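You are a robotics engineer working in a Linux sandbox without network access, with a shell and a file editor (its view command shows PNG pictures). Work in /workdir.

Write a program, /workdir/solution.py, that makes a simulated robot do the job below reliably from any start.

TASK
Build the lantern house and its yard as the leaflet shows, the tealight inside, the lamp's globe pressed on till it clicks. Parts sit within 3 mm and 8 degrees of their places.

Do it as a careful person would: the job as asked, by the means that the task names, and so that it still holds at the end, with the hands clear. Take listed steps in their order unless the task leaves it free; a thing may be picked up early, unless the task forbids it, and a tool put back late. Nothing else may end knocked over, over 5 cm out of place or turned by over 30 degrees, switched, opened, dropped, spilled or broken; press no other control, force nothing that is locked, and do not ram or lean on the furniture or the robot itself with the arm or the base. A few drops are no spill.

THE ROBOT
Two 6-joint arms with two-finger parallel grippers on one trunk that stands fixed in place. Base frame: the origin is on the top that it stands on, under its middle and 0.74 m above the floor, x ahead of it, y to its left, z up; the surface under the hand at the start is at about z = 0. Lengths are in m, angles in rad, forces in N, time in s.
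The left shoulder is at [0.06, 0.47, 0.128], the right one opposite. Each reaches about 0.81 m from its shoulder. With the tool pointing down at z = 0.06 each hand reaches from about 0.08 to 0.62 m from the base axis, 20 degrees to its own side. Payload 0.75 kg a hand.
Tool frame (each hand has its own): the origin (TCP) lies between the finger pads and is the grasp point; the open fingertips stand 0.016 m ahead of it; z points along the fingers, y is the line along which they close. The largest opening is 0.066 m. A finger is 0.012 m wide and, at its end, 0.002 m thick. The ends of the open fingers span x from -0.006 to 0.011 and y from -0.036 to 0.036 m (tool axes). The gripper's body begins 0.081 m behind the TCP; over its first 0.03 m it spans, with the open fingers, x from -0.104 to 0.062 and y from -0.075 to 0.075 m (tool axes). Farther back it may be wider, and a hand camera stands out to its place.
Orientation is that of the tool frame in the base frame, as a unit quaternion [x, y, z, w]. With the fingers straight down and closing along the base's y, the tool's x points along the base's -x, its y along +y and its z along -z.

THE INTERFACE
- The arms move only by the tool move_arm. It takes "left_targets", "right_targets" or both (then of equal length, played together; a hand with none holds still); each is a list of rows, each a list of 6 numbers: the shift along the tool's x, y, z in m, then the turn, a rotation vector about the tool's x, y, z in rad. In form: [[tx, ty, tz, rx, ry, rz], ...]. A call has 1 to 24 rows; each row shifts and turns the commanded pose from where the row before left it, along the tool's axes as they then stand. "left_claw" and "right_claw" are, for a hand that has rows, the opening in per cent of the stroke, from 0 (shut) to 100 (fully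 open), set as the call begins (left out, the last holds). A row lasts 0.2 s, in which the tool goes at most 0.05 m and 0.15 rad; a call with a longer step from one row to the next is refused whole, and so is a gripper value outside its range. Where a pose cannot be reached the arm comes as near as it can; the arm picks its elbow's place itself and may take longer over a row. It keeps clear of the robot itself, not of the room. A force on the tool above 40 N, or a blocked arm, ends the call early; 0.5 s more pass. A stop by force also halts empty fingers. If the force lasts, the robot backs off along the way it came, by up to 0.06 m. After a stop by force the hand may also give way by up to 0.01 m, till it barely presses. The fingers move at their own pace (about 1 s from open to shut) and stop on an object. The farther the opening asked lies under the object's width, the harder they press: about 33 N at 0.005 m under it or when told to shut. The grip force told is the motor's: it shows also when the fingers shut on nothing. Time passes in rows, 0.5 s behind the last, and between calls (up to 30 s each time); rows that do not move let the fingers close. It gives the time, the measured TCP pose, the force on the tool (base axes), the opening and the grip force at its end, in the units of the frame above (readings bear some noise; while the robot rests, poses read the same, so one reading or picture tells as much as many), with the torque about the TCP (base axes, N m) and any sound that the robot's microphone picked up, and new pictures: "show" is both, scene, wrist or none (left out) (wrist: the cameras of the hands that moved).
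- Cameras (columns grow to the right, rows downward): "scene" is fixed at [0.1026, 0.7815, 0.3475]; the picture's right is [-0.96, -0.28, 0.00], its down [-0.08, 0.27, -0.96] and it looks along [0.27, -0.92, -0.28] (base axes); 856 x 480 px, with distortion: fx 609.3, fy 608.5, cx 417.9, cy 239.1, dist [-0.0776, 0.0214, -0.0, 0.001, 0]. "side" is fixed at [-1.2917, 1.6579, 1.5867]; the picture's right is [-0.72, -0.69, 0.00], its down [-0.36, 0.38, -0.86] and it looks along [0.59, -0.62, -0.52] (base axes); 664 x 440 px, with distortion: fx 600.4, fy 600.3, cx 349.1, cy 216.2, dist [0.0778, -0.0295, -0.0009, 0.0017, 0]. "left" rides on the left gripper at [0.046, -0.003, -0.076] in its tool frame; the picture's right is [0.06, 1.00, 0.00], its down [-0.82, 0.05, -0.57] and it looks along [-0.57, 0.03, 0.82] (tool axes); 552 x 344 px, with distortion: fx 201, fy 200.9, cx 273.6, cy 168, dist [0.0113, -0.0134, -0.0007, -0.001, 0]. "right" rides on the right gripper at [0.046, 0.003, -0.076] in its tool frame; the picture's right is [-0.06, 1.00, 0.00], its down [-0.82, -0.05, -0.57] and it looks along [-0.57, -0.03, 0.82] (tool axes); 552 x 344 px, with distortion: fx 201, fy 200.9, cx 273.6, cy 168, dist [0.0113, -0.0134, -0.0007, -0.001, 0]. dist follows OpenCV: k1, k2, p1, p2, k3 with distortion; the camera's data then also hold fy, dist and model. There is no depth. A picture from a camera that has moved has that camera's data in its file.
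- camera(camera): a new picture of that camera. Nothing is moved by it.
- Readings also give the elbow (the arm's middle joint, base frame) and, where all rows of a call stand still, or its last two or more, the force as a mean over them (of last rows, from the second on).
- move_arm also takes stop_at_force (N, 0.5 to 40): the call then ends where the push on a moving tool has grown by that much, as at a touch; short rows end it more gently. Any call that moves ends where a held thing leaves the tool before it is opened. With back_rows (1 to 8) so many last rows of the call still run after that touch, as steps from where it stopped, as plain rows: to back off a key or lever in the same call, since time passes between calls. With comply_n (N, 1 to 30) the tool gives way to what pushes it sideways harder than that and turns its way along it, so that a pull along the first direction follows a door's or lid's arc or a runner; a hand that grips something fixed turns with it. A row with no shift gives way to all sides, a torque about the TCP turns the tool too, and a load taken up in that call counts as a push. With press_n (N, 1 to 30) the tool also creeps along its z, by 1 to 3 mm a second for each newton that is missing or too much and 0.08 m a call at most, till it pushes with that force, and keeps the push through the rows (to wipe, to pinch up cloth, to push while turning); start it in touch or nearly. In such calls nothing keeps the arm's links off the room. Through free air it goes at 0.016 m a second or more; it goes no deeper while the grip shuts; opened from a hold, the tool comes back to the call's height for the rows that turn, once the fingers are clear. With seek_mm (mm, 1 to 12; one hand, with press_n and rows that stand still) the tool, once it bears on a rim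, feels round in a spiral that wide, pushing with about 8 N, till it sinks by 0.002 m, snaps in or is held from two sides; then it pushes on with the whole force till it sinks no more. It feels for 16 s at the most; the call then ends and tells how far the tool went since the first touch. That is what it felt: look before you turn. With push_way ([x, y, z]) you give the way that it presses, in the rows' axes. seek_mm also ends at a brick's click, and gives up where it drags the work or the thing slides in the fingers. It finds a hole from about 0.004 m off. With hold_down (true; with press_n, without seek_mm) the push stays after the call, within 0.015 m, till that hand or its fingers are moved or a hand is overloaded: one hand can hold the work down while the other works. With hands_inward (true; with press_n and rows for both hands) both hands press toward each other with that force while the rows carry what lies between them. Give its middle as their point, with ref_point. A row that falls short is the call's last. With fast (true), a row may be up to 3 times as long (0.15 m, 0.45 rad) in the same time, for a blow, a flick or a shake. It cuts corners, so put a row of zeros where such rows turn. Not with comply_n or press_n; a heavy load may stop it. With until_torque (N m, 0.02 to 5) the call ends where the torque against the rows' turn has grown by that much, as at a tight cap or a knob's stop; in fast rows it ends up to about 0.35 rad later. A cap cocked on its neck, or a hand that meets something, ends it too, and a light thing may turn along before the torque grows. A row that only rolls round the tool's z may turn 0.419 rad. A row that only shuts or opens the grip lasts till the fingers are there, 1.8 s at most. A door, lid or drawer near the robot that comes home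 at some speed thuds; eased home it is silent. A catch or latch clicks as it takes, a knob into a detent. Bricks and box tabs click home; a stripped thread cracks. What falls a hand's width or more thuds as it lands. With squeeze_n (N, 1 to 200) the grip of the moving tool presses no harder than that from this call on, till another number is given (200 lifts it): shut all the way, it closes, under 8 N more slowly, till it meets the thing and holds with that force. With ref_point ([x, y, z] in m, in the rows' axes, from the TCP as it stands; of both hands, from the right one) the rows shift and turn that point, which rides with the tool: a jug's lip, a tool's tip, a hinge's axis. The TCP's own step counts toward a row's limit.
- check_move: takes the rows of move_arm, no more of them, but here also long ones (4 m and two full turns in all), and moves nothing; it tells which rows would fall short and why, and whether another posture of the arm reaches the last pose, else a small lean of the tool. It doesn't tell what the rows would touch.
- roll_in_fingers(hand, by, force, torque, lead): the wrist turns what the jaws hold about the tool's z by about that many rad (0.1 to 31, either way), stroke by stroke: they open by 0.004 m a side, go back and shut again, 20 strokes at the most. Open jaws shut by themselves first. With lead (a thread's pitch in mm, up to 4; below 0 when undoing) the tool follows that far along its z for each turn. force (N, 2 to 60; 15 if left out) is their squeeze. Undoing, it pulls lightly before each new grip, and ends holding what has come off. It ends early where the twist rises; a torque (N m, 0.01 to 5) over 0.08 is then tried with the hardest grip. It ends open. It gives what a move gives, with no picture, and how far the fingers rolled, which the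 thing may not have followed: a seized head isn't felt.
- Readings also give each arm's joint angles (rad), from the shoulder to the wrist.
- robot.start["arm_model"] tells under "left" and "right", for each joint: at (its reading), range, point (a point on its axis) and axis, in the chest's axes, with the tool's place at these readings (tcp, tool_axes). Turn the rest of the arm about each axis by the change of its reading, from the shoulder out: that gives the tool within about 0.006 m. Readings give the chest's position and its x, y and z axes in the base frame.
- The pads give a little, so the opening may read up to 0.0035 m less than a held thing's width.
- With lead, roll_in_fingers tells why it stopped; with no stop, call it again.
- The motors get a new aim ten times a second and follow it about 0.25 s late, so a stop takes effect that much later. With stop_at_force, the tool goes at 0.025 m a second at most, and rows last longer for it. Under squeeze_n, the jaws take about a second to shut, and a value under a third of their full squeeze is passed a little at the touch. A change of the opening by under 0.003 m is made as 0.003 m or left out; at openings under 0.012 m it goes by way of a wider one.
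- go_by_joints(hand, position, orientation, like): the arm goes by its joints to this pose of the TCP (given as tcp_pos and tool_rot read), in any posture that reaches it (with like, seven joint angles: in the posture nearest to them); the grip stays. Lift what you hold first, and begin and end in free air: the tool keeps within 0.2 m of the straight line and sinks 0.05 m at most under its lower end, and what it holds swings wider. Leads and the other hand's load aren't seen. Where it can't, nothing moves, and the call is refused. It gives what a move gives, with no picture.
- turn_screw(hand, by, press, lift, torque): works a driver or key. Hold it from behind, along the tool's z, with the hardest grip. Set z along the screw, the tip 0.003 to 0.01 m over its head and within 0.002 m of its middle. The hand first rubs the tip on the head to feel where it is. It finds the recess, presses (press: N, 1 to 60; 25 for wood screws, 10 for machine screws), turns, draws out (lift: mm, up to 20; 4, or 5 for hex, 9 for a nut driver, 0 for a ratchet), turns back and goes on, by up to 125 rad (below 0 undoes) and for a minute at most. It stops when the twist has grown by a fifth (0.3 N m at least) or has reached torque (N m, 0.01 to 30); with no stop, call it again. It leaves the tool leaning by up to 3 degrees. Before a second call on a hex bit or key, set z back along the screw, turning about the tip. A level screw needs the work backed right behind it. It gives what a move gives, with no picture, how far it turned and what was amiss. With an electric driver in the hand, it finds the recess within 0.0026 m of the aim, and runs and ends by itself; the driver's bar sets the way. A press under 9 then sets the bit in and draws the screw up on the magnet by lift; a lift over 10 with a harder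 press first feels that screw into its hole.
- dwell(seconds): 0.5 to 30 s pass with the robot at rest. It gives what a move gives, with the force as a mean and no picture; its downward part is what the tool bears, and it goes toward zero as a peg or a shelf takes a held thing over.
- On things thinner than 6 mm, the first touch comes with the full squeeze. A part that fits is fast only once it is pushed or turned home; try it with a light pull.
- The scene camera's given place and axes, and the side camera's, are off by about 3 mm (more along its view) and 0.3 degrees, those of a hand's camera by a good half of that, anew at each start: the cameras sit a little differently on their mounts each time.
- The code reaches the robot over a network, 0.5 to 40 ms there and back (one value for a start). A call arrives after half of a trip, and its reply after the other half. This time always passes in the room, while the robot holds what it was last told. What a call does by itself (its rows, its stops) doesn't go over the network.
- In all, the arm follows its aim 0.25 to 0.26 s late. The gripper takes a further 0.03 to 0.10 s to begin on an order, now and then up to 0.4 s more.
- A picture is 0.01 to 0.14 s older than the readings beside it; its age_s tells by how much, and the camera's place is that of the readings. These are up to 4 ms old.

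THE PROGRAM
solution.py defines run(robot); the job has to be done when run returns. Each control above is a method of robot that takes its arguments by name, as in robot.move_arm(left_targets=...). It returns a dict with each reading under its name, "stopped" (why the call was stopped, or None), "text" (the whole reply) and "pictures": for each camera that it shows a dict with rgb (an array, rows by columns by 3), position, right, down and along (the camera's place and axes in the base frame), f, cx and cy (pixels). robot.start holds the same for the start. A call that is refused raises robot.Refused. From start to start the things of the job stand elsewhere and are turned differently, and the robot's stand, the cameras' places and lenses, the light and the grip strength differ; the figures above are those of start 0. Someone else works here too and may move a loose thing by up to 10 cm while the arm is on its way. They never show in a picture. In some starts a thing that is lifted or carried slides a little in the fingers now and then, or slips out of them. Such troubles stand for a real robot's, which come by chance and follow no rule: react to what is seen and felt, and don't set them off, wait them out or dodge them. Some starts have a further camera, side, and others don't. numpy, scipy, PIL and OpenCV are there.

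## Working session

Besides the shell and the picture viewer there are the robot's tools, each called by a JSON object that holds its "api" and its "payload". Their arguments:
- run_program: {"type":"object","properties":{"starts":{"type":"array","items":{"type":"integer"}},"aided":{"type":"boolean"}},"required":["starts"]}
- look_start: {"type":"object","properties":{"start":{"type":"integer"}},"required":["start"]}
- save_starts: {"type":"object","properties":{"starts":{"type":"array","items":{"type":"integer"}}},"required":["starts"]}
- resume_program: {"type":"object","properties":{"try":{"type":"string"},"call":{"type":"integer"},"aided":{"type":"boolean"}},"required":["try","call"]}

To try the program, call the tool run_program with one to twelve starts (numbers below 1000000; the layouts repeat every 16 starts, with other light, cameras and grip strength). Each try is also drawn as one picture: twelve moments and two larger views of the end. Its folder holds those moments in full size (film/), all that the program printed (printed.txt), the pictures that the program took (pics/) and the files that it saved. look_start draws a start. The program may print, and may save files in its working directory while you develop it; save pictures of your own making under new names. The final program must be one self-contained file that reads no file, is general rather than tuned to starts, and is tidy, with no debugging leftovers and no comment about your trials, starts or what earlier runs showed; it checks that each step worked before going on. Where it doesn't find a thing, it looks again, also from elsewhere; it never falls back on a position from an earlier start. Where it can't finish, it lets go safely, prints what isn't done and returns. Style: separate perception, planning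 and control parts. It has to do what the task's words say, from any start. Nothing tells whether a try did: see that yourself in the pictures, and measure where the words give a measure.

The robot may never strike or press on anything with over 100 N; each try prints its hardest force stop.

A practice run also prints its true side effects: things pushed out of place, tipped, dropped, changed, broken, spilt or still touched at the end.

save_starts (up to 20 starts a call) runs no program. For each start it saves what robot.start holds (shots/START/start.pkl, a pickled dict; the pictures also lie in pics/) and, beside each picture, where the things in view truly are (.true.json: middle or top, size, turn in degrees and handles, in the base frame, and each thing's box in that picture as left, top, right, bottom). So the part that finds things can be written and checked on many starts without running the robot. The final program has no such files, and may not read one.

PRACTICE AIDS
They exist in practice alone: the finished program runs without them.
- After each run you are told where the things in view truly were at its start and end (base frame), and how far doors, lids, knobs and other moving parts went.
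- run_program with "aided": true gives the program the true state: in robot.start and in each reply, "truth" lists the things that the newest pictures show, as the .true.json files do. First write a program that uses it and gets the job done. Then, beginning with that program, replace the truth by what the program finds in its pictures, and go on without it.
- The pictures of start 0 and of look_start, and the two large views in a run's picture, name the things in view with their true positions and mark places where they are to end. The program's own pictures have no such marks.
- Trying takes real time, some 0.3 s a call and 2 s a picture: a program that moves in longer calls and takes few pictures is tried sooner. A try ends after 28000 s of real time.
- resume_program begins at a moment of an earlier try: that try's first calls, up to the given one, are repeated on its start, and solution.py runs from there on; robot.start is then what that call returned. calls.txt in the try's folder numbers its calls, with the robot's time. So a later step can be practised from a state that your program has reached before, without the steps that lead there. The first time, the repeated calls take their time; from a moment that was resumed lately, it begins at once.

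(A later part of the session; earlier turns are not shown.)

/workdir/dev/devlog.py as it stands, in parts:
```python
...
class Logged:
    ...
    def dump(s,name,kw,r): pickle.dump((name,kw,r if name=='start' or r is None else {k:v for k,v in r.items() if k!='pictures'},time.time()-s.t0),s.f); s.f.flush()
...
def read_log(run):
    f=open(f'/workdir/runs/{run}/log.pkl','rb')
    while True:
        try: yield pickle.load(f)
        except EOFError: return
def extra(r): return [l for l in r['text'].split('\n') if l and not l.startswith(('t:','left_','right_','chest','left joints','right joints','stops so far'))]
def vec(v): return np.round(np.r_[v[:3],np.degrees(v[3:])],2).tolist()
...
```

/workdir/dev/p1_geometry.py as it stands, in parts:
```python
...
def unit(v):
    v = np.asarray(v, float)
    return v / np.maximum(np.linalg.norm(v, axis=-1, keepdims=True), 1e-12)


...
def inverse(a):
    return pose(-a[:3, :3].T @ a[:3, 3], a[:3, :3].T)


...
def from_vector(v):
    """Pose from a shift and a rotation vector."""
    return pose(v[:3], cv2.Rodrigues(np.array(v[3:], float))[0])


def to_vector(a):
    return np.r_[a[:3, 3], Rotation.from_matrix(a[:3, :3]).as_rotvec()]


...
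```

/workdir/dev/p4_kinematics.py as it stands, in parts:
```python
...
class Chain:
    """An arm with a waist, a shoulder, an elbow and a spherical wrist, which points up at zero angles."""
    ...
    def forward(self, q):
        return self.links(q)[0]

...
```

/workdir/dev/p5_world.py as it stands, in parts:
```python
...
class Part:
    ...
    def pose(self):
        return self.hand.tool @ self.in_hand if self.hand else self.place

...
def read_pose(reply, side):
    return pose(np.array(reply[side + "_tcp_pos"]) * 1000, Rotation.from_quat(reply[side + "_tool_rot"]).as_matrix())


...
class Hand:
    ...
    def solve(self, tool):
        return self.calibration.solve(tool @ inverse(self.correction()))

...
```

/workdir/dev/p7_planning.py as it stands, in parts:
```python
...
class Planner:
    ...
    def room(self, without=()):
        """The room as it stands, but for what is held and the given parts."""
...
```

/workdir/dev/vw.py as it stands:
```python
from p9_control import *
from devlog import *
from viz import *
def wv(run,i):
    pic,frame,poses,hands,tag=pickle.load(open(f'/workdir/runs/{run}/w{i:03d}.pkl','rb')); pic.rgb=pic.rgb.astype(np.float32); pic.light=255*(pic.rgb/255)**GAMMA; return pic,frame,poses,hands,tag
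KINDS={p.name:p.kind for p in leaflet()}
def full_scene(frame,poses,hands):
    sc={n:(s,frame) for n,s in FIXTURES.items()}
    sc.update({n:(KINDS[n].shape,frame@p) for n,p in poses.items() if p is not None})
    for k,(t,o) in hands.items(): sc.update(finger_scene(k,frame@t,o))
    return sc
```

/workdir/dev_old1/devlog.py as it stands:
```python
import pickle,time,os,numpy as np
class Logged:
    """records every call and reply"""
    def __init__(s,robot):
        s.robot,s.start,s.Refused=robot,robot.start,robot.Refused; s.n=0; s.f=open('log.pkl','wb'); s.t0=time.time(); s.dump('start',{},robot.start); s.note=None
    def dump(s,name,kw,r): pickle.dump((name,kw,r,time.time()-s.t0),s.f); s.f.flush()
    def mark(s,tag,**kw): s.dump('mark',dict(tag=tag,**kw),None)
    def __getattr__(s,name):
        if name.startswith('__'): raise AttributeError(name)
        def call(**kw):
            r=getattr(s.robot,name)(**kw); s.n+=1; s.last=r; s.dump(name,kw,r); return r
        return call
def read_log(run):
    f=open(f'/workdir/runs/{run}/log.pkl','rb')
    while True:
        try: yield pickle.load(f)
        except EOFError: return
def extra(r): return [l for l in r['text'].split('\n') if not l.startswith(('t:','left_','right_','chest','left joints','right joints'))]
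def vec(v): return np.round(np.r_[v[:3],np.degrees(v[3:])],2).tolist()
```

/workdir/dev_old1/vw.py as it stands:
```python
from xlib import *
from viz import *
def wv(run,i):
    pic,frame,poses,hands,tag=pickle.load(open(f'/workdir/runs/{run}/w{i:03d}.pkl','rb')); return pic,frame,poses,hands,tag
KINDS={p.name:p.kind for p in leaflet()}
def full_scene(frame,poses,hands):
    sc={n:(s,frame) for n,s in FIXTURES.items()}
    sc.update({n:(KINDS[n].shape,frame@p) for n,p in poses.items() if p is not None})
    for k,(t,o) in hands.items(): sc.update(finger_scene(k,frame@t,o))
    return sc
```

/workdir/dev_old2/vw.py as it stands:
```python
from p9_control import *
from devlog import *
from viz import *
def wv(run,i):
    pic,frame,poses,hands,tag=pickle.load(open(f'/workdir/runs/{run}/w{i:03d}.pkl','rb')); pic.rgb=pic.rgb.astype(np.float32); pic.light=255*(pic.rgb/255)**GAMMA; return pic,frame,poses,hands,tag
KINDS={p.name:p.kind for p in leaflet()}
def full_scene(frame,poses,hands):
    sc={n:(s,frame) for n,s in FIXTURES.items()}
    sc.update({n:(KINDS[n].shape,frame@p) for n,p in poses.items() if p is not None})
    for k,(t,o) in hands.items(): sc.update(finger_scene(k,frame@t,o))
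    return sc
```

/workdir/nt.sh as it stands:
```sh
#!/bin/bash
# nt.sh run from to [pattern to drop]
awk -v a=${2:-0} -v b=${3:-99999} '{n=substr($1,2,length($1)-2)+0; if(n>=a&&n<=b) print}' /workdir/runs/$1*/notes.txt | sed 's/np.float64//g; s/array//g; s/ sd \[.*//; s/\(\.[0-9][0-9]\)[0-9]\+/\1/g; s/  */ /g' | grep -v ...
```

View /workdir/v/a.png

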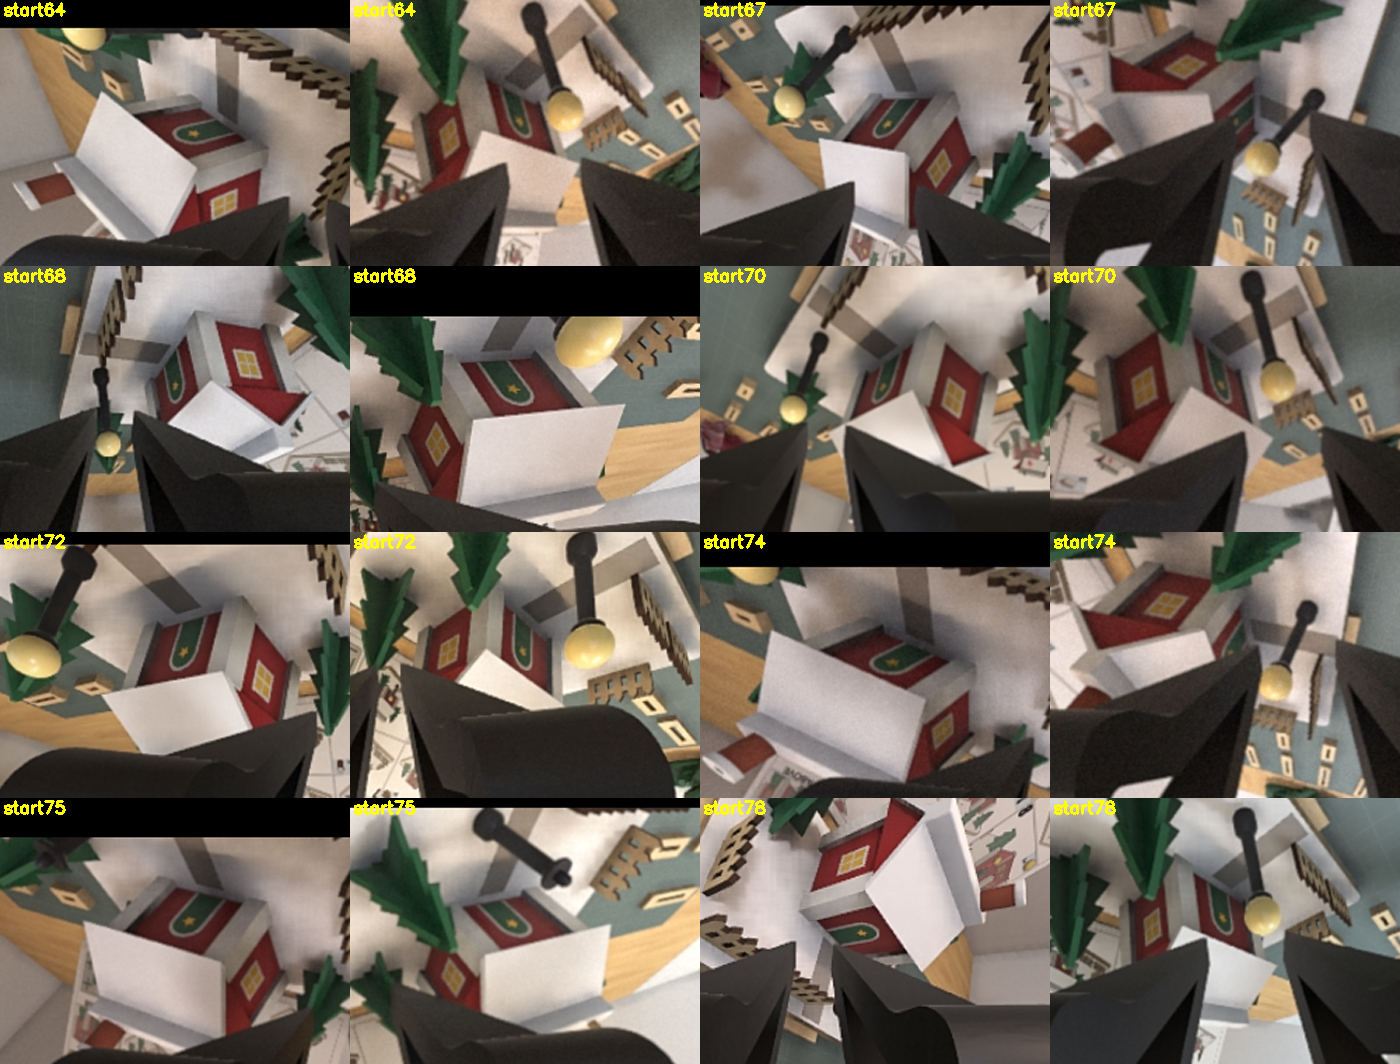

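```bash
cd /workdir; ./nt.sh 026_start72 0 9999 ' (fit|miss|view|lower|closed|darkness) ' | grep -vE 'wall|fir|fence|^\[[0-9]+\] *$' | awk 'length<220' | cut -c1-170; ./nt.sh 026_start64 0 9999 ' (fit|miss|view|lower|closed|darkness) ' | grep -A30 '===== globe' | head -40
```

```text
[18] survey roof [((3.76), 0.98, ([-172., 76., 42.]))]
[18] survey tealight [((2.86), 0.88, ([-196., -164., 27.]))]
[18] survey chimney [((1.78), 0.86, ([-296., 38., 13.])), ((1.94), 0.9, ([-297., 37., 13.]))]
[18] survey globe [((0.83), 0.68, ([-249., -316., 9.])), ((1.73), 0.81, ([-249., -314., 10.]))]
[18] ===== tealight 139s
[22] find tealight ((2.69), 0.75, 229, ([-196.67, -162.69, 27.13]), ([0., 0., 1.]))
[22] plan tealight right 4.98 direct 4.98 [ 0. -0. 12.] [-0.07 -0.11 -0.99]
[36] TROUBLE the tealight has slid too far in the fingers 
[36] ===== trouble 222s
[53] TROUBLE no clear way for the right hand to take over the tealight 
[53] ===== trouble 304s
[77] set tealight 2 [-0.11, -1.11, 1.35, 0.46, -0.43, 0.0]
[81] RESULT tealight [0.43 0.1 0.64]
[495] ===== lamp post 1319s
[495] plan lamp post right 1.46 direct 1.46 [ 0. -0. 38.] [-0.18 0.18 -0.97]
[521] set lamp post 0 [0.05, 0.24, 0.09, -0.25, -0.4, 0.0]
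[525] RESULT lamp post [0.2 0. 0.07]
[525] ===== globe 1404s
[530] find globe ((1.61), 0.86, 139, ([-249.72, -314.48, 8.84]), ([-0.44, -0.33, -0.84]))
[530] plan globe right 14.75 direct inf [ 0. -0. 2.3] [ 0. -0. 1.]
[531] right hand out of reach, approached as far as the arm can: row 5 (row 5: the arm would meet the robot's body; short by 0.00 m and 0.10 rad)
[531] TROUBLE the right arm was stopped: None 
[531] ===== trouble 1427s
[531] plan globe right 14.77 direct inf [ 0. -0. 2.3] [ 0. -0. 1.]
[543] hole False 1.00 0.23
[547] hole False 0.93 3.80
[559] TROUBLE the hole of the globe was not seen 
[559] ===== trouble 1512s
[564] find globe ((2.53), 0.93, 159, ([-213.19, -43.49, 18.4 ]), ([-0.26, -0.47, -0.84]))
[564] plan globe right 7.86 direct 7.86 [-1.57 1.57 0.6 ] [-0.68 0.68 0.26]
[584] hole True 0.93 0.87
[601] wiggled [-2.99 1.07 4.09]
[603] wiggled [-3.45 0.41 4.26]
[605] set globe 3 [1.75, -2.97, 8.38, 0.86, 0.66, -0.0]
[618] wiggled [-3.37 1.01 3.8 ]
[620] wiggled [-3.02 0.5 3.95]
[622] set globe 3 [1.59, -2.68, 8.08, 0.1, -0.46, -0.0]
[635] wiggled [-3.13 0.09 4.09]
[637] wiggled [-3.05 1.15 3.63]
[639] set globe 3 [1.41, -2.59, 7.75, -0.01, -0.74, 0.0]
[642] TROUBLE the globe did not go in 
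[642] ===== trouble 1717s
[648] hole True 0.88 0.81
[665] wiggled [-3.04 0.58 3.65]
[667] wiggled [-3.12 -0.05 3.64]
[669] set globe 3 [1.44, -2.95, 8.3, 0.37, 0.26, -0.0]
[682] wiggled [-3.15 -0.18 4.2 ]
[684] wiggled [-3.6 0.02 4.27]
[686] set globe 3 [2.54, -2.73, 8.37, -0.32, -1.12, 0.0]
[699] wiggled [-4.95 0.7 3.86]
[701] wiggled [-5.29 0.9 3.74]
[703] set globe 3 [2.89, -4.59, 8.1, 0.53, -0.52, 0.0]
[706] TROUBLE the globe did not go in 
[706] ===== trouble 1919s
[713] hole False 0.85 0.18
[718] hole True 0.90 0.80
[735] wiggled [-5.15 1.19 3.89]
[737] wiggled [-4.94 0.58 3.87]
[739] set globe 3 [2.43, -3.87, 8.07, 0.23, -0.56, 0.0]
[752] wiggled [-5.28 0.97 3.42]
[754] wiggled [-5.74 1.36 3.62]
[756] set globe 3 [2.73, -5.22, 8.07, 0.29, -0.98, 0.0]
[769] wiggled [-6.87 1.45 3.59]
[771] wiggled [-6.85 1.39 3.58]
[773] set globe 3 [3.37, -5.92, 7.54, -0.98, -2.27, 0.0]
[776] TROUBLE the globe did not go in 
[776] ===== trouble 2200s
[777] stopped in row 8 (right hand): the force on the tool passed its limit at 40 N (the readings are from after the stop); the commanded pose is now the measured one
[777] TROUBLE the right arm was stopped: stopped in row 8 (right hand): the force on the tool passed its limit at 40 N (the readings are from after the stop); the command
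[777] ===== trouble 2205s
[787] ===== roof 2228s
[792] find roof ((2.44), 0.85, 358, ([-172.36, 76.69, 42.01]), ([-0., -0., 1.]))
[792] plan roof left 1.83 direct 1.83 [ 0. 0. 45.7] [ 0.61 0. -0.79]
[827] wiggled [ 2.52 1.12 10.48]
[829] wiggled [1.29 0. 8.87]
[831] set roof 0 [-0.73, 0.48, 10.74, -0.12, -1.82, 0.67]
[845] wiggled [ 4.11 -0.85 8.74]
[847] wiggled [ 1.28 -0.08 7.23]
[849] set roof 0 [0.66, 1.15, 10.5, 0.52, -1.81, -0.2]
[863] wiggled [1.71 0.37 4.68]
[865] wiggled [-0.05 0.59 5.7 ]
[867] set roof 0 [0.0, 0.02, 8.6, 0.65, -1.89, 0.28]
[881] wiggled [ 2.12 -0.34 9.92]
[883] wiggled [-0.13 1.02 5.13]
[885] set roof 0 [-1.72, 0.07, 7.7, 0.74, -1.64, 0.02]
[899] wiggled [3.77 0.15 5.31]
[901] wiggled [ 0.63 0.23 -0.08]
[904] set roof 0 [0.68, 0.69, 0.73, -0.06, -1.26, -0.12]
[908] RESULT roof [0.74 0.16 0.28]
[908] ===== chimney 2609s
[913] find chimney ((2.16), 0.87, 168, ([-296.48, 37.63, 13.51]), ([-0., -0., 1.]))
[913] plan chimney right 2.00 direct 2.00 [ 0. 0. 13.] [-0.18 -0.18 -0.97]
[937] wiggled [ 0.02 -0.09 -0.7 ]
[941] set chimney 0 [0.04, 1.03, 1.35, 0.1, 0.07, -0.0]
[945] RESULT chimney [1.02 1.2 0.43]
[951] ===== globe 2799s
[956] find globe ((3.01), 0.96, 82, ([-181.11, -120.8 , 19.33]), ([-0.83, 0.2 , 0.53]))
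[956] plan globe right 2.53 direct 2.53 [-1.73 -1. -1.15] [-0.75 -0.43 -0.5 ]
[968] hole False 0.50 1.61
[974] hole False 0.77 0.81
[979] hole False 0.82 0.03
[984] hole True 0.91 65.88
[984] TROUBLE no place to put the globe down 
[984] ===== trouble 2992s
[990] hole False 1.00 0.41
[995] hole False 0.62 0.51
[1002] TROUBLE the hole of the globe was not seen 
[1002] ===== trouble 3110s
[1007] find globe ((3.95), 0.95, 118, ([-207.79, -30.06, 19.59]), ([-0.03, -0.05, 1. ]))
[1007] plan globe right 2.27 direct 2.27 [ 0. 0. -2.3] [ 0. 0. -1.]
[1019] hole False 0.63 0.66
[1026] hole True 1.00 66.07
[1043] set globe 3 [-0.31, -0.1, 2.43, -0.1, 0.67, 0.0]
[1047] RESULT globe [0.35 1.32 0.02]
[1055] heard: snap
[1055] press 6 [ 2. 0.3 -2.74]
[1060] RESULT globe [0.1 0.21 0.05]
[486] ===== globe 1402s
[491] find globe ((2.96), 0.77, 103, ([-143.87, -378.79, 17.85]), ([-0.91, 0.09, 0.41]))
[491] plan globe right 5.61 direct 5.61 [ 1. -1.72 -1.15] [ 0.43 -0.75 -0.5 ]
[493] TROUBLE the globe does not seem to be where it was 
[493] ===== trouble 1427s
[497] find globe None
[499] find globe ((2.72), 0.77, 17, ([-121.44, -323.36, 18.82]), ([ 0.02, -0.07, 1. ]))
[503] find globe ((3.84), 0.93, 115, ([-121.48, -323.7 , 18.54]), ([ 0. , -0.01, 1. ]))
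[503] plan globe right 4.32 direct 4.32 [-0.3 -0.52 -2.22] [-0.13 -0.22 -0.97]
[514] hole True 0.91 0.84
[527] set globe 3 [-0.29, 0.28, 1.97, -0.44, 0.26, 0.0]
[531] RESULT globe [0.35 1.71 0.7 ]
[540] press 6 [-0.14 0.06 -1.06]
[541] press 10 [-0.46 0.56 -1.47]
[542] heard: snap
[542] press 14 [-1.01 0.14 -2.68]
[547] RESULT globe [0.17 0.49 0.8 ]
[547] ===== roof 1568s
[551] find roof ((3.31), 0.72, 328, ([-292.99, -116.38, 33.19]), ([ 0., -0., 1.]))
[551] plan roof right 1.31 direct 1.31 [ 0. 0. 45.7] [-0.5 0. -0.87]
[560] stopped in row 7 (right hand): the held thing left the tool; the commanded pose is now the measured one
[560] TROUBLE the right arm was stopped: stopped in row 7 (right hand): the held thing left the tool; the commanded pose is now the measured one 
[560] ===== trouble 1595s
[562] find roof ((3.48), 0.79, 146, ([-267.63, -53.9 , 35.53]), ([-0.11, 0. , 0.99]))
[566] find roof ((2.68), 0.80, 318, ([-263.09, -55.68, 38.49]), ([-0.12, 0. , 0.99]))
[566] plan roof right 1.70 direct 1.70 [ 0. 0. 45.7] [-0.38 0. -0.92]
[585] set roof 0 [-0.55, -0.59, -0.03, -0.28, 0.4, -0.21]
[589] RESULT roof [0.76 0.05 0.23]
[589] ===== chimney 1657s
[594] find chimney ((2.66), 0.68, 158, ([-239.36, 112.77, 8.13]), ([-0.9 , -0.43, 0.08]))
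[594] plan chimney right 5.06 direct 5.06 [ 0. 0. 13.] [ 0.84 0.22 -0.5 ]
```

```bash
cd /workdir; ./nt.sh 026_start72 564 625 ' (darkness) ' | cut -c1-150; ./nt.sh 026_start72 770 790 ' (darkness) ' | cut -c1-150
```

```text
[564] view 127 right m 1.00 n 52 [0.0, 0.0, 0.0, 0.0, 0.0, 0.0]
[564] fit globe m 0.94 n 159 [0.6, 0.53, 0.17, -2.87, 1.18, 0.1]
[564] fit globe m 0.33 n 52 [0.02, -1.11, 0.43, 1.02, -0.36, 0.19]
[564] find globe ((2.53), 0.93, 159, ([-213.19, -43.49, 18.4 ]), ([-0.26, -0.47, -0.84]))
[564] plan globe right 7.86 direct 7.86 [-1.57 1.57 0.6 ] [-0.68 0.68 0.26]
[566] view 128 right m 0.74 n 198 [-0.08, -0.11, 50.0, 0.0, 0.0, 0.06]
[566] fit globe m 1.00 n 78 [0.22, 0.67, -0.09, -0.27, -0.01, 0.1]
[568] miss [-10.46 -7.74 -9.55]
[569] miss [-3.56 1.11 -2.31]
[570] miss [-2.44 1.15 -2.03]
[571] miss [-2.87 -0.59 -2.39]
[572] miss [-2.34 0.11 -2.32]
[573] miss [-2.93 -0.18 -1.92]
[574] miss [-3.01 -1.23 -2.07]
[575] miss [-3.17 0.54 -1.44]
[576] miss [-3.88 0.46 -1.77]
[577] miss [-2.42 0.42 -2.04]
[578] miss [-3.87 -0.53 -2.11]
[579] miss [-2.58 -0.4 -1.78]
[580] closed globe 19.20 21
[584] view 129 left m 0.97 n 173 [0.0, 0.0, 0.0, 0.0, 0.0, 0.0]
[584] fit globe m 0.87 n 40 [0.82, 0.73, -0.66, 0.0, 0.0, 0.0]
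[584] fit globe m 0.93 n 41 [-0.0, -0.02, -0.07, -0.51, 0.42, 0.24]
[584] hole True 0.93 0.87
[589] view 130 right m 0.88 n 46 [-0.02, -0.02, 45.0, 0.0, 0.0, 0.02]
[591] view 131 left m 0.81 n 265 [0.08, -0.04, 185.0, 0.0, 0.0, 0.01]
[591] fit globe m 0.85 n 82 [1.39, 0.92, -0.18, 0.14, -1.4, 0.24]
[591] fit lamp post m 0.96 n 85 [-0.43, 0.17, 0.04, -0.49, -1.21, 0.01]
[592] miss [-10.25 1.07 -9.61]
[593] miss [-1.52 -2.62 -7.77]
[594] miss [-1.83 0.47 -2.27]
[595] miss [-2.14 0.35 -2.27]
[596] miss [-2.25 0.27 -2.38]
[597] miss [-1.76 -1.97 -8.23]
[598] miss [-2.52 1.07 -2.41]
[599] miss [-2.93 0.58 -2.4 ]
[600] lower 101.42 [-2.12 1.37 4.19]
[601] wiggled [-2.99 1.07 4.09]
[603] wiggled [-3.45 0.41 4.26]
[604] view 132 right m 0.88 n 42 [-0.01, -0.01, 41.0, 0.0, 0.0, 0.0]
[605] view 133 left m 0.80 n 234 [0.1, -0.06, 154.0, 0.0, 0.0, 0.04]
[605] fit globe m 0.89 n 71 [0.2, -0.26, 0.2, 1.19, 1.5, -0.03]
[605] set globe 3 [1.75, -2.97, 8.38, 0.86, 0.66, -0.0]
[607] view 134 right m 0.85 n 41 [0.01, 0.0, 41.0, 0.0, 0.0, 0.0]
[608] view 135 left m 0.79 n 230 [0.09, -0.07, 147.0, 0.0, 0.0, 0.02]
[608] fit globe m 0.84 n 75 [-0.46, 0.18, 0.15, -0.1, -0.13, -0.05]
[608] fit lamp post m 0.90 n 94 [0.46, -0.05, 0.19, 0.46, 0.93, -0.06]
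[609] miss [-2.18 -0.26 -2.6 ]
[610] miss [-3.72 -0.27 -2.56]
[611] miss [-3.62 0.16 -2.57]
[612] miss [-3.77 0.98 -2.51]
[613] miss [-3.34 -1.02 -2.57]
[614] miss [-2.22 -0.02 -2.67]
[615] miss [-2.54 -0.53 -2.68]
[616] miss [-2.91 0.32 -2.6 ]
[617] lower 101.63 [-3.06 0.53 3.75]
[618] wiggled [-3.37 1.01 3.8 ]
[620] wiggled [-3.02 0.5 3.95]
[621] view 136 right m 0.89 n 40 [-0.14, -0.07, -0.15, 0.02, -0.01, -0.01]
[622] view 137 left m 0.78 n 234 [0.13, -0.04, 155.0, 0.0, 0.0, 0.07]
[622] fit globe m 0.88 n 70 [0.55, -0.42, 0.03, 0.21, 0.42, 0.03]
[622] set globe 3 [1.59, -2.68, 8.08, 0.1, -0.46, -0.0]
[624] view 138 right m 0.96 n 47 [0.0, -0.0, 46.0, 0.0, 0.0, 0.02]
[625] view 139 left m 0.79 n 234 [0.11, -0.04, 153.0, 0.0, 0.0, 0.05]
[625] fit globe m 0.91 n 77 [-0.46, 0.32, -0.13, -0.1, -0.13, -0.02]
[625] fit lamp post m 0.96 n 101 [-0.17, -0.03, 0.07, 0.16, 0.1, 0.12]
[771] wiggled [-6.85 1.39 3.58]
[772] view 171 right m 0.86 n 36 [-0.17, -0.2, -0.21, 0.04, -0.01, -0.01]
[773] view 172 left m 0.83 n 299 [0.05, 0.05, 167.0, 0.0, 0.0, 0.07]
[773] fit globe m 0.94 n 32 [0.18, 0.03, -0.31, -0.92, -1.38, 0.07]
[773] set globe 3 [3.37, -5.92, 7.54, -0.98, -2.27, 0.0]
[775] view 173 right m 0.57 n 17 [-0.04, 0.01, 0.25, -0.02, -0.01, -0.01]
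[776] view 174 left m 0.85 n 300 [0.05, 0.03, 167.0, 0.0, 0.0, 0.05]
[776] fit globe m 0.60 n 3 [0.1, 0.1, -0.16, 0.15, -0.1, 0.03]
[776] fit globe m 1.00 n 6 [-0.49, 0.72, 0.82, 1.08, 0.66, -0.05]
[776] TROUBLE the globe did not go in 
[776] ===== trouble 2200s
[777] stopped in row 8 (right hand): the force on the tool passed its limit at 40 N (the readings are from after the stop); the commanded pose is now 
[777] TROUBLE the right arm was stopped: stopped in row 8 (right hand): the force on the tool passed its limit at 40 N (the readings are from after th
[777] ===== trouble 2205s
[780] miss [-11.49 4.1 2.31]
[781] miss [-2.59 0.96 2.04]
[782] miss [-2.74 0.86 2.02]
[783] miss [-2.41 1.1 2.03]
[784] miss [-3.37 0.77 2.04]
[785] miss [-3.25 -0.31 2. ]
[787] ===== roof 2228s
[790] view 175 left m 0.86 n 250 [0.11, -0.17, 119.0, 0.0, 0.0, -0.01]
```

```bash
cd /workdir/dev; cat > t20.py <<'E'
from vw import *
import sys
run=sys.argv[1]; a,b=map(int,sys.argv[2:4])
n=0; cmd={}
for name,kw,r,t in read_log(run):
    if name=='start':
        cmd={s:read_pose(r,s) for s in SIDES}; continue
    if name=='mark': continue
    n+=1
    for s in SIDES:
        for row in kw.get(s+'_targets',[]): cmd[s]=cmd[s]@from_vector(np.array(row)*(1000,1000,1000,1,1,1))
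    s=[s for s in SIDES if s+'_targets' in kw][0]
    if a<=n<=b:
        print(n,s,len(kw[s+'_targets']),vec(to_vector(inverse(cmd[s])@read_pose(r,s))),np.round(r[s+'_joint angles'],2),read_pose(r,s)[:3,3].round(),extra(r))
    if r['stopped'] or 'as far as' in r['text']: cmd[s]=read_pose(r,s)
E
python3 t20.py 026_start72 526 545; python3 t20.py 026_start72 774 779; python3 t20.py 026_start75 463 490
```

```text
526 left 11 [-4.03, 1.13, 6.7, 0.69, 0.4, 0.21] [ 0.54  0.    0.    1.25  0.01  1.6  -0.01] [405. 262. 330.] []
527 right 16 [-3.11, -3.18, 0.94, 0.15, 0.12, -0.17] [ 0.88  0.07  0.    2.22  0.04  1.45 -0.67] [ 176. -317.   60.] []
528 right 1 [-2.8, -2.99, 1.3, 0.04, 0.2, -0.09] [ 0.88  0.07  0.    2.22  0.04  1.45 -0.67] [ 176. -317.   60.] []
529 right 13 [0.06, -1.45, 0.11, -0.11, -0.52, -0.14] [ 0.02 -0.03  0.    2.52  0.5   1.44 -2.37] [ 168. -373.   64.] []
530 right 1 [0.13, -1.39, 0.06, -0.07, -0.53, -0.33] [ 0.01 -0.03  0.    2.52  0.5   1.44 -2.37] [ 168. -373.   64.] []
531 right 19 [37.74, -20.34, 1.83, -35.73, -32.9, -78.54] [ 0.12 -0.02  0.    2.42  0.37  1.53 -1.84] [ 174. -383.   75.] ["right hand out of reach, approached as far as the arm can: row 5 (row 5: the arm would meet the robot's body; short by 0.004 m and 0.105 rad)"]
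532 right 15 [8.17, -2.9, 3.85, 0.81, 1.72, -1.37] [ 0.76  0.06  0.    2.3  -0.02  1.45  0.14] [ 184. -357.   55.] []
533 right 1 [7.9, -2.49, 3.97, 0.96, 1.68, -1.35] [ 0.76  0.06  0.    2.3  -0.02  1.44  0.15] [ 184. -357.   54.] []
534 right 3 [7.66, -2.8, 3.84, 0.94, 1.65, -1.32] [ 0.76  0.06  0.    2.29 -0.02  1.44  0.15] [ 184. -357.   54.] []
535 right 7 [5.67, -0.87, 1.08, 0.94, 1.0, -0.92] [ 0.76  0.11  0.    2.33 -0.02  1.36  0.15] [ 182. -358.   34.] []
536 right 8 [5.45, -0.66, 2.19, 0.91, 1.15, -1.02] [ 0.76  0.13  0.    2.3  -0.01  1.38  0.15] [ 187. -352.   34.] []
537 right 7 [5.82, -0.76, 0.77, 0.91, 1.07, -1.1] [ 0.76  0.17  0.    2.3  -0.01  1.33  0.14] [ 187. -352.   21.] []
538 right 3 [5.62, -0.16, 1.66, 0.57, 1.08, -1.21] [ 0.76  0.17  0.    2.31 -0.01  1.32  0.14] [ 187. -352.   20.] []
539 right 4 [5.99, -1.42, 10.7, 0.82, 2.75, -1.19] [ 0.77  0.12  0.    2.27 -0.02  1.44  0.13] [ 187. -352.   45.] []
540 right 24 [-9.52, -1.49, -1.87, -0.3, -1.76, 0.56] [0.92 0.36 0.   2.46 2.33 1.49 1.4 ] [179. -71. 130.] []
541 right 2 [-9.3, -0.29, -2.84, -0.6, -1.47, 0.57] [0.93 0.38 0.   2.48 2.42 1.5  1.42] [192. -72. 125.] []
542 left 14 [-9.96, -1.3, -3.64, 0.42, -0.49, 0.89] [ 1.    0.23  0.    2.01  1.81  0.7  -1.6 ] [228. -18. 149.] []
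543 left 1 [-9.23, -0.85, -3.62, 0.45, -0.62, 0.92] [ 1.    0.23  0.    2.01  1.82  0.7  -1.6 ] [228. -18. 148.] []
544 left 15 [-2.32, 1.01, 10.13, 0.7, 1.11, 0.44] [ 0.54  0.    0.    1.24  0.01  1.6  -0.01] [406. 262. 331.] []
545 right 11 [-25.67, -7.88, 8.66, 1.99, -2.72, 2.37] [0.88 0.28 0.   2.09 1.54 0.82 1.34] [228. -35.  88.] []
774 right 4 [21.32, -3.8, -21.4, -2.27, 2.4, -2.32] [ 1.32  0.72  0.    1.84 -2.02  1.66  2.63] [350. -57. 127.] []
775 right 1 [21.04, -3.77, -21.29, -2.18, 2.3, -2.26] [ 1.32  0.72  0.    1.84 -2.03  1.66  2.63] [350. -57. 127.] []
776 left 1 [-2.44, 0.69, 1.85, -0.11, 0.11, 0.17] [0.98 0.42 0.   1.51 0.66 0.38 0.52] [365. -61. 156.] []
777 right 8 [88.02, -1.46, -34.66, -2.84, 5.27, -8.78] [ 1.33  0.56  0.    1.87 -1.99  1.52  2.38] [352. -53. 169.] ['stopped in row 8 (right hand): the force on the tool passed its limit at 40 N (the readings are from after the stop); the commanded pose is now the measured one']
778 left 13 [0.23, 6.94, -1.38, 1.48, -0.98, -1.27] [ 0.51 -0.03  0.    1.26  0.04  1.58 -0.02] [404. 270. 341.] []
779 right 13 [1.89, 1.37, 5.04, 0.94, 0.65, 0.07] [ 1.6   0.18  0.    2.21 -1.08  1.09  0.98] [ 208. -147.   68.] []
463 left 16 [0.53, 0.91, 10.22, 0.92, 1.27, 0.03] [ 0.54 -0.    0.    1.26  0.02  1.6  -0.01] [403. 262. 330.] []
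464 right 20 [-2.97, -0.85, -1.08, 0.44, 0.6, -0.12] [ 1.13 -0.1   0.    2.47  0.31  1.22 -0.32] [  75. -302.   44.] []
465 right 1 [-2.8, -0.86, -0.9, 0.44, 0.6, -0.12] [ 1.13 -0.1   0.    2.47  0.31  1.22 -0.32] [  75. -302.   44.] []
466 right 15 [-4.28, 2.31, -3.58, -0.32, -0.02, 0.8] [ 2.    0.16  0.    2.38 -0.39  1.48  1.68] [  71. -314.   48.] []
467 right 1 [-4.21, 2.23, -3.35, -0.45, -0.09, 0.73] [ 2.    0.16  0.    2.38 -0.39  1.48  1.68] [  71. -314.   48.] []
468 right 13 [-3.06, -1.69, -3.07, 0.51, 0.18, 0.86] [ 1.58 -0.17  0.    2.5  -0.07  1.3  -0.08] [  73. -339.   50.] []
469 right 1 [-3.13, -1.88, -2.88, 0.47, 0.1, 0.68] [ 1.58 -0.17  0.    2.51 -0.07  1.3  -0.08] [  73. -339.   50.] []
470 right 3 [-3.06, -2.48, -2.85, 0.67, 0.11, 0.56] [ 1.58 -0.17  0.    2.51 -0.08  1.3  -0.08] [  74. -339.   50.] []
471 right 7 [7.18, -2.09, -22.94, 0.22, -0.89, 0.71] [ 1.58 -0.17  0.    2.51 -0.08  1.29 -0.08] [  74. -340.   50.] ["right hand out of reach, approached as far as the arm can: row 1 (row 1: the arm would meet the robot's body; short by 0.005 m and 0.017 rad)"]
472 right 5 [4.89, 1.02, 2.12, -0.38, 0.42, 0.33] [ 1.64 -0.14  0.    2.47 -0.07  1.21 -0.32] [  63. -310.   43.] []
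473 right 1 [4.39, 1.0, 1.92, -0.34, 0.26, 0.33] [ 1.64 -0.14  0.    2.46 -0.07  1.21 -0.32] [  63. -310.   43.] []
474 right 16 [-0.47, 0.32, -0.76, -0.75, 2.67, -4.49] [ 2.17  0.12  0.    2.41 -0.37  1.52  1.81] [  51. -330.   60.] ["right hand out of reach, approached as far as the arm can: row 15 (row 15: the arm would meet the robot's body; short by 0.001 m and 0.052 rad)"]
475 right 11 [1.86, -0.21, 1.71, 1.2, 0.99, -0.16] [ 1.94 -0.16  0.    2.52 -0.42  1.27  0.53] [  81. -311.   56.] []
476 right 1 [1.91, -0.19, 1.95, 1.2, 0.99, -0.16] [ 1.94 -0.16  0.    2.52 -0.42  1.27  0.53] [  81. -311.   56.] []
477 right 20 [0.89, 2.72, 1.47, 0.01, 0.79, 0.65] [ 1.24  0.26  0.    2.26  0.17  1.59 -2.  ] [  76. -320.   47.] []
478 right 1 [0.96, 2.67, 1.36, 0.14, 0.64, 0.68] [ 1.23  0.26  0.    2.26  0.17  1.59 -2.  ] [  76. -320.   47.] []
479 right 16 [0.98, -0.12, -1.69, 0.08, 1.13, -1.23] [ 1.5  -0.17  0.    2.5  -0.03  1.31 -0.04] [  75. -344.   51.] []
480 right 1 [1.02, -0.12, -1.55, 0.26, 1.11, -1.27] [ 1.5  -0.17  0.    2.51 -0.03  1.31 -0.04] [  75. -344.   51.] []
481 right 3 [1.05, -0.13, -1.19, 0.18, 1.03, -1.29] [ 1.5  -0.17  0.    2.51 -0.03  1.31 -0.04] [  75. -344.   51.] []
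482 right 7 [10.69, 0.06, -22.47, 0.39, 0.09, -1.44] [ 1.5  -0.17  0.    2.51 -0.03  1.31 -0.04] [  75. -344.   51.] ["right hand out of reach, approached as far as the arm can: row 1 (row 1: the arm would meet the robot's body; short by 0.007 m and 0.017 rad)"]
483 right 7 [0.68, -0.76, 0.17, 0.41, 0.39, -0.52] [ 1.39 -0.28  0.    2.56 -0.01  1.1   0.41] [  90. -318.   44.] []
484 right 1 [0.74, -0.81, 0.29, 0.41, 0.39, -0.52] [ 1.39 -0.28  0.    2.56 -0.01  1.1   0.41] [  90. -318.   44.] []
485 right 21 [-10.69, 18.18, -3.86, 27.54, 19.28, 83.9] [ 1.23 -0.24  0.    2.49  0.09  1.38 -0.61] [  86. -344.   69.] ["right hand out of reach, approached as far as the arm can: row 8 (row 8: the arm would meet the robot's body; short by 0.003 m and 0.07 rad)"]
486 right 7 [-0.04, 0.27, 0.04, 0.1, 1.31, -0.4] [ 1.26 -0.29  0.    2.52  0.17  1.21  0.  ] [  76. -315.   60.] []
487 right 1 [-0.07, 0.25, 0.14, 0.08, 1.3, -0.25] [ 1.26 -0.29  0.    2.52  0.17  1.21  0.01] [  76. -315.   60.] []
488 right 21 [-0.76, 0.59, 0.45, -0.04, -0.01, -0.26] [ 1.29  0.32  0.    2.23  0.13  1.66 -2.4 ] [  76. -326.   51.] []
489 right 1 [-0.69, 0.53, 0.49, -0.04, -0.01, -0.26] [ 1.29  0.32  0.    2.23  0.13  1.66 -2.4 ] [  76. -326.   51.] []
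490 right 24 [-2.43, 3.3, 17.69, -0.81, 3.11, -0.55] [ 0.6   0.05  0.    1.3   0.01  1.62 -0.16] [ 392. -240.  294.] []
```

```bash
cd /workdir/dev; cat p4_kinematics.py
```

```text
from p3_vision import *
#--
# =====================================================================================
# Kinematics and their calibration
# =====================================================================================

READ_JOINTS = [0, 1, 3, 4, 5, 6]
JOINT_AXES = np.array([Z, Y, Y, Z, Y, Z])


def about(axis, angle):
    """Rotation matrices about y (1) or z (2), for an array of angles."""
    i, j = (axis + 1) % 3, (axis + 2) % 3
    out = np.zeros((*np.shape(angle), 3, 3))
    out[..., axis, axis] = 1
    out[..., i, i] = out[..., j, j] = np.cos(angle)
    out[..., j, i], out[..., i, j] = np.sin(angle), -np.sin(angle)
    return out


class Chain:
    """An arm with a waist, a shoulder, an elbow and a spherical wrist, which points up at zero angles."""

    def __init__(self, start, side):
        model = start["arm_model"][side]
        chest = pose(np.array(start["chest position"]) * 1000, np.array(start["chest axes"]).T)
        carry, points, axes = chest, [], []
        for i in READ_JOINTS:
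            point, axis = np.array(model["point"][i]) * 1000, np.array(model["axis"][i])
            points.append(apply(carry, point))
            axes.append(carry[:3, :3] @ axis)
            carry = carry @ pose(point) @ turn(axis, -np.degrees(model["at"][i])) @ pose(-point)
        self.signs = np.sign(np.einsum("ij,ij->i", axes, JOINT_AXES))
        self.limits = np.sort(np.array(model["range"])[READ_JOINTS] * self.signs[:, None])
        self.shoulder = points[1]
        self.upper = (points[2] - points[1]) * (1, 0, 1)
        self.forearm = points[4][2] - points[2][2]
        self.hand = apply(carry, np.array(model["tcp"]) * 1000)[2] - points[4][2]
        self.straight = np.arctan2(self.upper[0], self.upper[2])

    def links(self, q):
        """The tool's pose, and a point on each joint's axis and that axis, for an array of postures."""
        q = np.asarray(q, float)
        rotation, point, points, axes = np.eye(3), self.shoulder + np.zeros((*q.shape[:-1], 3)), [], []
        for i, link in enumerate((0 * Z, self.upper, self.forearm * Z, 0 * Z, 0 * Z, self.hand * Z)):
            rotation = rotation @ about(int(JOINT_AXES[i].argmax()), q[..., i])
            points.append(point)
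            axes.append(rotation @ JOINT_AXES[i])
            point = point + rotation @ link
        tool = np.zeros((*q.shape[:-1], 4, 4))
        tool[..., :3, :3], tool[..., :3, 3], tool[..., 3, 3] = rotation, point, 1
        return tool, np.stack(points, -2), np.stack(axes, -2)

    def forward(self, q):
        return self.links(q)[0]

    def solve(self, tool, least_bend=0.18):
        """The posture, with the wrist bent forward, for an array of poses; out of reach, it falls short."""
        wrist = tool[..., :3, 3] - self.hand * tool[..., :3, 2] - self.shoulder
        out, up, upper = np.hypot(wrist[..., 0], wrist[..., 1]), wrist[..., 2], np.linalg.norm(self.upper)
        cosine = (out ** 2 + up ** 2 - upper ** 2 - self.forearm ** 2) / (2 * upper * self.forearm)
        bend = np.arccos(np.clip(cosine, -1, np.cos(least_bend)))
        waist = np.arctan2(wrist[..., 1], wrist[..., 0])
        shoulder = np.arctan2(out, up) - self.straight - np.arctan2(self.forearm * np.sin(bend),
                                                                    upper + self.forearm * np.cos(bend))
        elbow = bend + self.straight
        rest = np.swapaxes(about(2, waist) @ about(1, shoulder + elbow), -1, -2) @ tool[..., :3, :3]
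        return np.stack([waist, shoulder, elbow, np.arctan2(rest[..., 1, 2], rest[..., 0, 2]),
                         np.arccos(np.clip(rest[..., 2, 2], -1, 1)),
                         np.arctan2(rest[..., 2, 1], -rest[..., 2, 0])], -1)

    def loads(self, q):
        """Roughly the torque, in N m, that the arm's weight puts on each joint."""
        tool, points, axes = self.links(q)
        hand = tool[..., :3, 3] + tool[..., :3, :3] @ np.array([-10, 0, -100])
        masses = ((1, 0.8, 0.3 * points[..., 1, :] + 0.7 * points[..., 2, :]),
                  (2, 0.7, 0.45 * points[..., 2, :] + 0.55 * points[..., 4, :]),
                  (4, 0.35, 0.7 * points[..., 4, :] + 0.3 * tool[..., :3, 3]), (5, 0.7, hand))
        torque = sum((np.arange(6) <= last) * np.sum(np.cross(centre[..., None, :] - points, -kg * Z) * axes, -1)
                     for last, kg, centre in masses)
        return 0.00981 * torque


def spread_of(mm, degrees):
    return np.diag(np.r_[np.broadcast_to(mm, 3), np.radians(np.broadcast_to(degrees, 3))] ** 2.0)


class Calibration:
    """Where an arm truly is in the kit's frame, learnt from where its camera finds itself.

    The unknowns are the pose of the arm's base, each joint's offset and give under load, and
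    the camera's pose on the hand.
    """

    NOISE = spread_of(0.3, 0.07)

    def __init__(self, chain, base, mount):
        self.chain, self.first_base, self.first_mount = chain, base, mount
        self.prior = np.diag(np.r_[10, 10, 4, np.radians([0.3, 0.3, 1, 0.6, 0.6, 0.6, 2.2, 2.2, 2.2]),
                                   np.radians([0.01, 0.06, 0.12, 0.35, 0.35, 0.1]),
                                   0.3, 0.3, 0.4, np.radians([0.2] * 3)] ** -2.0)
        self.spread = np.linalg.inv(self.prior)
        self.postures, self.cameras, self.weights = [], [], []
        self._take(np.zeros(24))

    def _take(self, unknowns):
        self.unknowns = unknowns
        pivot = pose(self.chain.shoulder)
        self.base = self.first_base @ pivot @ from_vector(unknowns[:6]) @ inverse(pivot)
        self.mount = self.first_mount @ from_vector(unknowns[18:])

    def _error(self, q):
        return self.unknowns[6:12] + self.unknowns[12:18] * self.chain.loads(q)

    def links(self, q):
        """The true tool pose and joint places at these readings."""
        tool, points, axes = self.chain.links(q + self._error(q))
        return self.base @ tool, apply(self.base, points), axes @ self.base[:3, :3].T

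    def tool(self, q):
        return self.links(q)[0]

    def solve(self, tool):
        """The readings at which the tool truly has these poses."""
        q = self.chain.solve(inverse(self.base) @ tool)
        return q - self._error(q - self.unknowns[6:12])

    def slopes(self, q):
        """The camera's poses, and how each moves in its own frame with the unknowns."""
        tool, points, axes = self.links(q)
        camera = tool @ self.mount
        base_axes = np.broadcast_to(self.base[:3, :3].T, (len(q), 3, 3))
        axes, points = np.concatenate([base_axes, axes], 1), np.concatenate([points[:, :3] * 0 + points[:, :1], points], 1)
        turns = np.concatenate([np.cross(axes, camera[:, None, :3, 3] - points) @ camera[:, :3, :3],
                                axes @ camera[:, :3, :3]], 2)
        shifts = np.concatenate([base_axes @ camera[:, :3, :3], 0 * base_axes], 2)
        columns = [shifts, turns, turns[:, 3:] * self.chain.loads(q)[..., None], np.tile(np.eye(6), (len(q), 1, 1))]
        return camera, np.concatenate(columns, 1).transpose(0, 2, 1)

    def expect(self, q):
        """The camera's pose at these readings, and its covariance in its own frame."""
        (camera,), (slope,) = self.slopes(q[None])
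        return camera, slope @ self.spread @ slope.T + self.NOISE

    def learn(self, q, camera, spread):
        self.postures.append(q)
        self.cameras.append(camera)
        self.weights.append(np.linalg.inv(spread + self.NOISE))
        for _ in range(3):
            expected, slopes = self.slopes(np.array(self.postures))
            apart = np.linalg.inv(expected) @ np.array(self.cameras)
            off = np.c_[apart[:, :3, 3], Rotation.from_matrix(apart[:, :3, :3]).as_rotvec()]
            misfit = np.einsum("ni,nij,nj->n", off, self.weights, off) if _ else np.zeros(len(off))
            weighted = (self.weights / (1 + misfit / 12)[:, None, None]) @ slopes
            self.spread = np.linalg.inv(self.prior + np.einsum("nij,nik->jk", slopes, weighted))
            self._take(self.unknowns + self.spread @ (np.einsum("nij,ni->j", weighted, off) - self.prior @ self.unknowns))
```

```bash
cd /workdir; cat > dev/x_check.py <<'E'
import sys; sys.path.insert(0,'/workdir/dev')
from p11_job import *
import pickle
def run(robot):
    st=robot.start; ch=Chain(st,'right'); rng=np.random.default_rng(1); here=read_pose(st,'right'); out=[]
    print(ch.limits, ch.shoulder, ch.upper, ch.forearm, ch.hand)
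    def rows(ts,frm):
        ts=[frm,*ts]; return [(to_vector(inverse(a)@b)/(1000,1000,1000,1,1,1)).tolist() for a,b in zip(ts,ts[1:])]
    q0=ch.solve(here)
    while len(out)<420:
        a=rng.uniform(0.2,1.9); rad=np.array([np.cos(a),np.sin(a),0])
        z=unit(-Z-rad*rng.uniform(-0.2,1.6)+np.cross(Z,rad)*rng.normal()*0.4)
        x=unit(np.cross(z,rng.normal(size=3))); R=np.c_[x,np.cross(z,x),z]
        h=rng.uniform(12,60) if rng.random()<0.7 else rng.uniform(60,200)
        ts=np.array([pose(ch.shoulder*(1,1,0)+rad*r+h*Z,R) for r in np.linspace(230,59,20)])
        q=ch.solve(ts); room=np.minimum(q-ch.limits[:,0],ch.limits[:,1]-q).min(1)
        if room[:12].min()<0.03 or q[:,4].min()<0.25: continue
        via=ch.forward(np.linspace(q0,q[0],5)[1:-1])
        try: r=robot.check_move(right_targets=rows([*via,*ts],here)); t=r['text']
        except robot.Refused as e: t='REFUSED '+str(e)
        out.append((ts,q,t))
        if len(out)<6: print(t, r.keys())
    pickle.dump(out,open('chk.pkl','wb'))
    # resync by go_by_joints after a shortfall
    ts,q,t=next(o for o in out if 'body' in o[2] and o[0][0,2,3]>90 and o[0][0,2,2]<-0.9)
    path=ch.forward(np.linspace(q0,q[0],24)[1:]); robot.move_arm(right_targets=rows(path,here))
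    r=robot.move_arm(right_targets=rows(ts,path[-1])); print(r['text'])
    for k in range(2):
        now=read_pose(r,'right')
        try:
            r=robot.go_by_joints(hand='right',position=r['right_tcp_pos'],orientation=r['right_tool_rot'],like=r['right_joint angles']); print(r['text'])
            print(vec(to_vector(inverse(now)@read_pose(r,'right'))))
        except robot.Refused as e: print('REFUSED',e)
    r=robot.move_arm(right_targets=rows(ts[5::-1],now)); print(vec(to_vector(inverse(ts[0])@read_pose(r,'right'))))
    r=robot.move_arm(right_targets=rows([*path[::-1],here],ts[0])); print(vec(to_vector(inverse(here)@read_pose(r,'right'))))
E
cp dev/x_check.py solution.py
```

```text
(no output)
```

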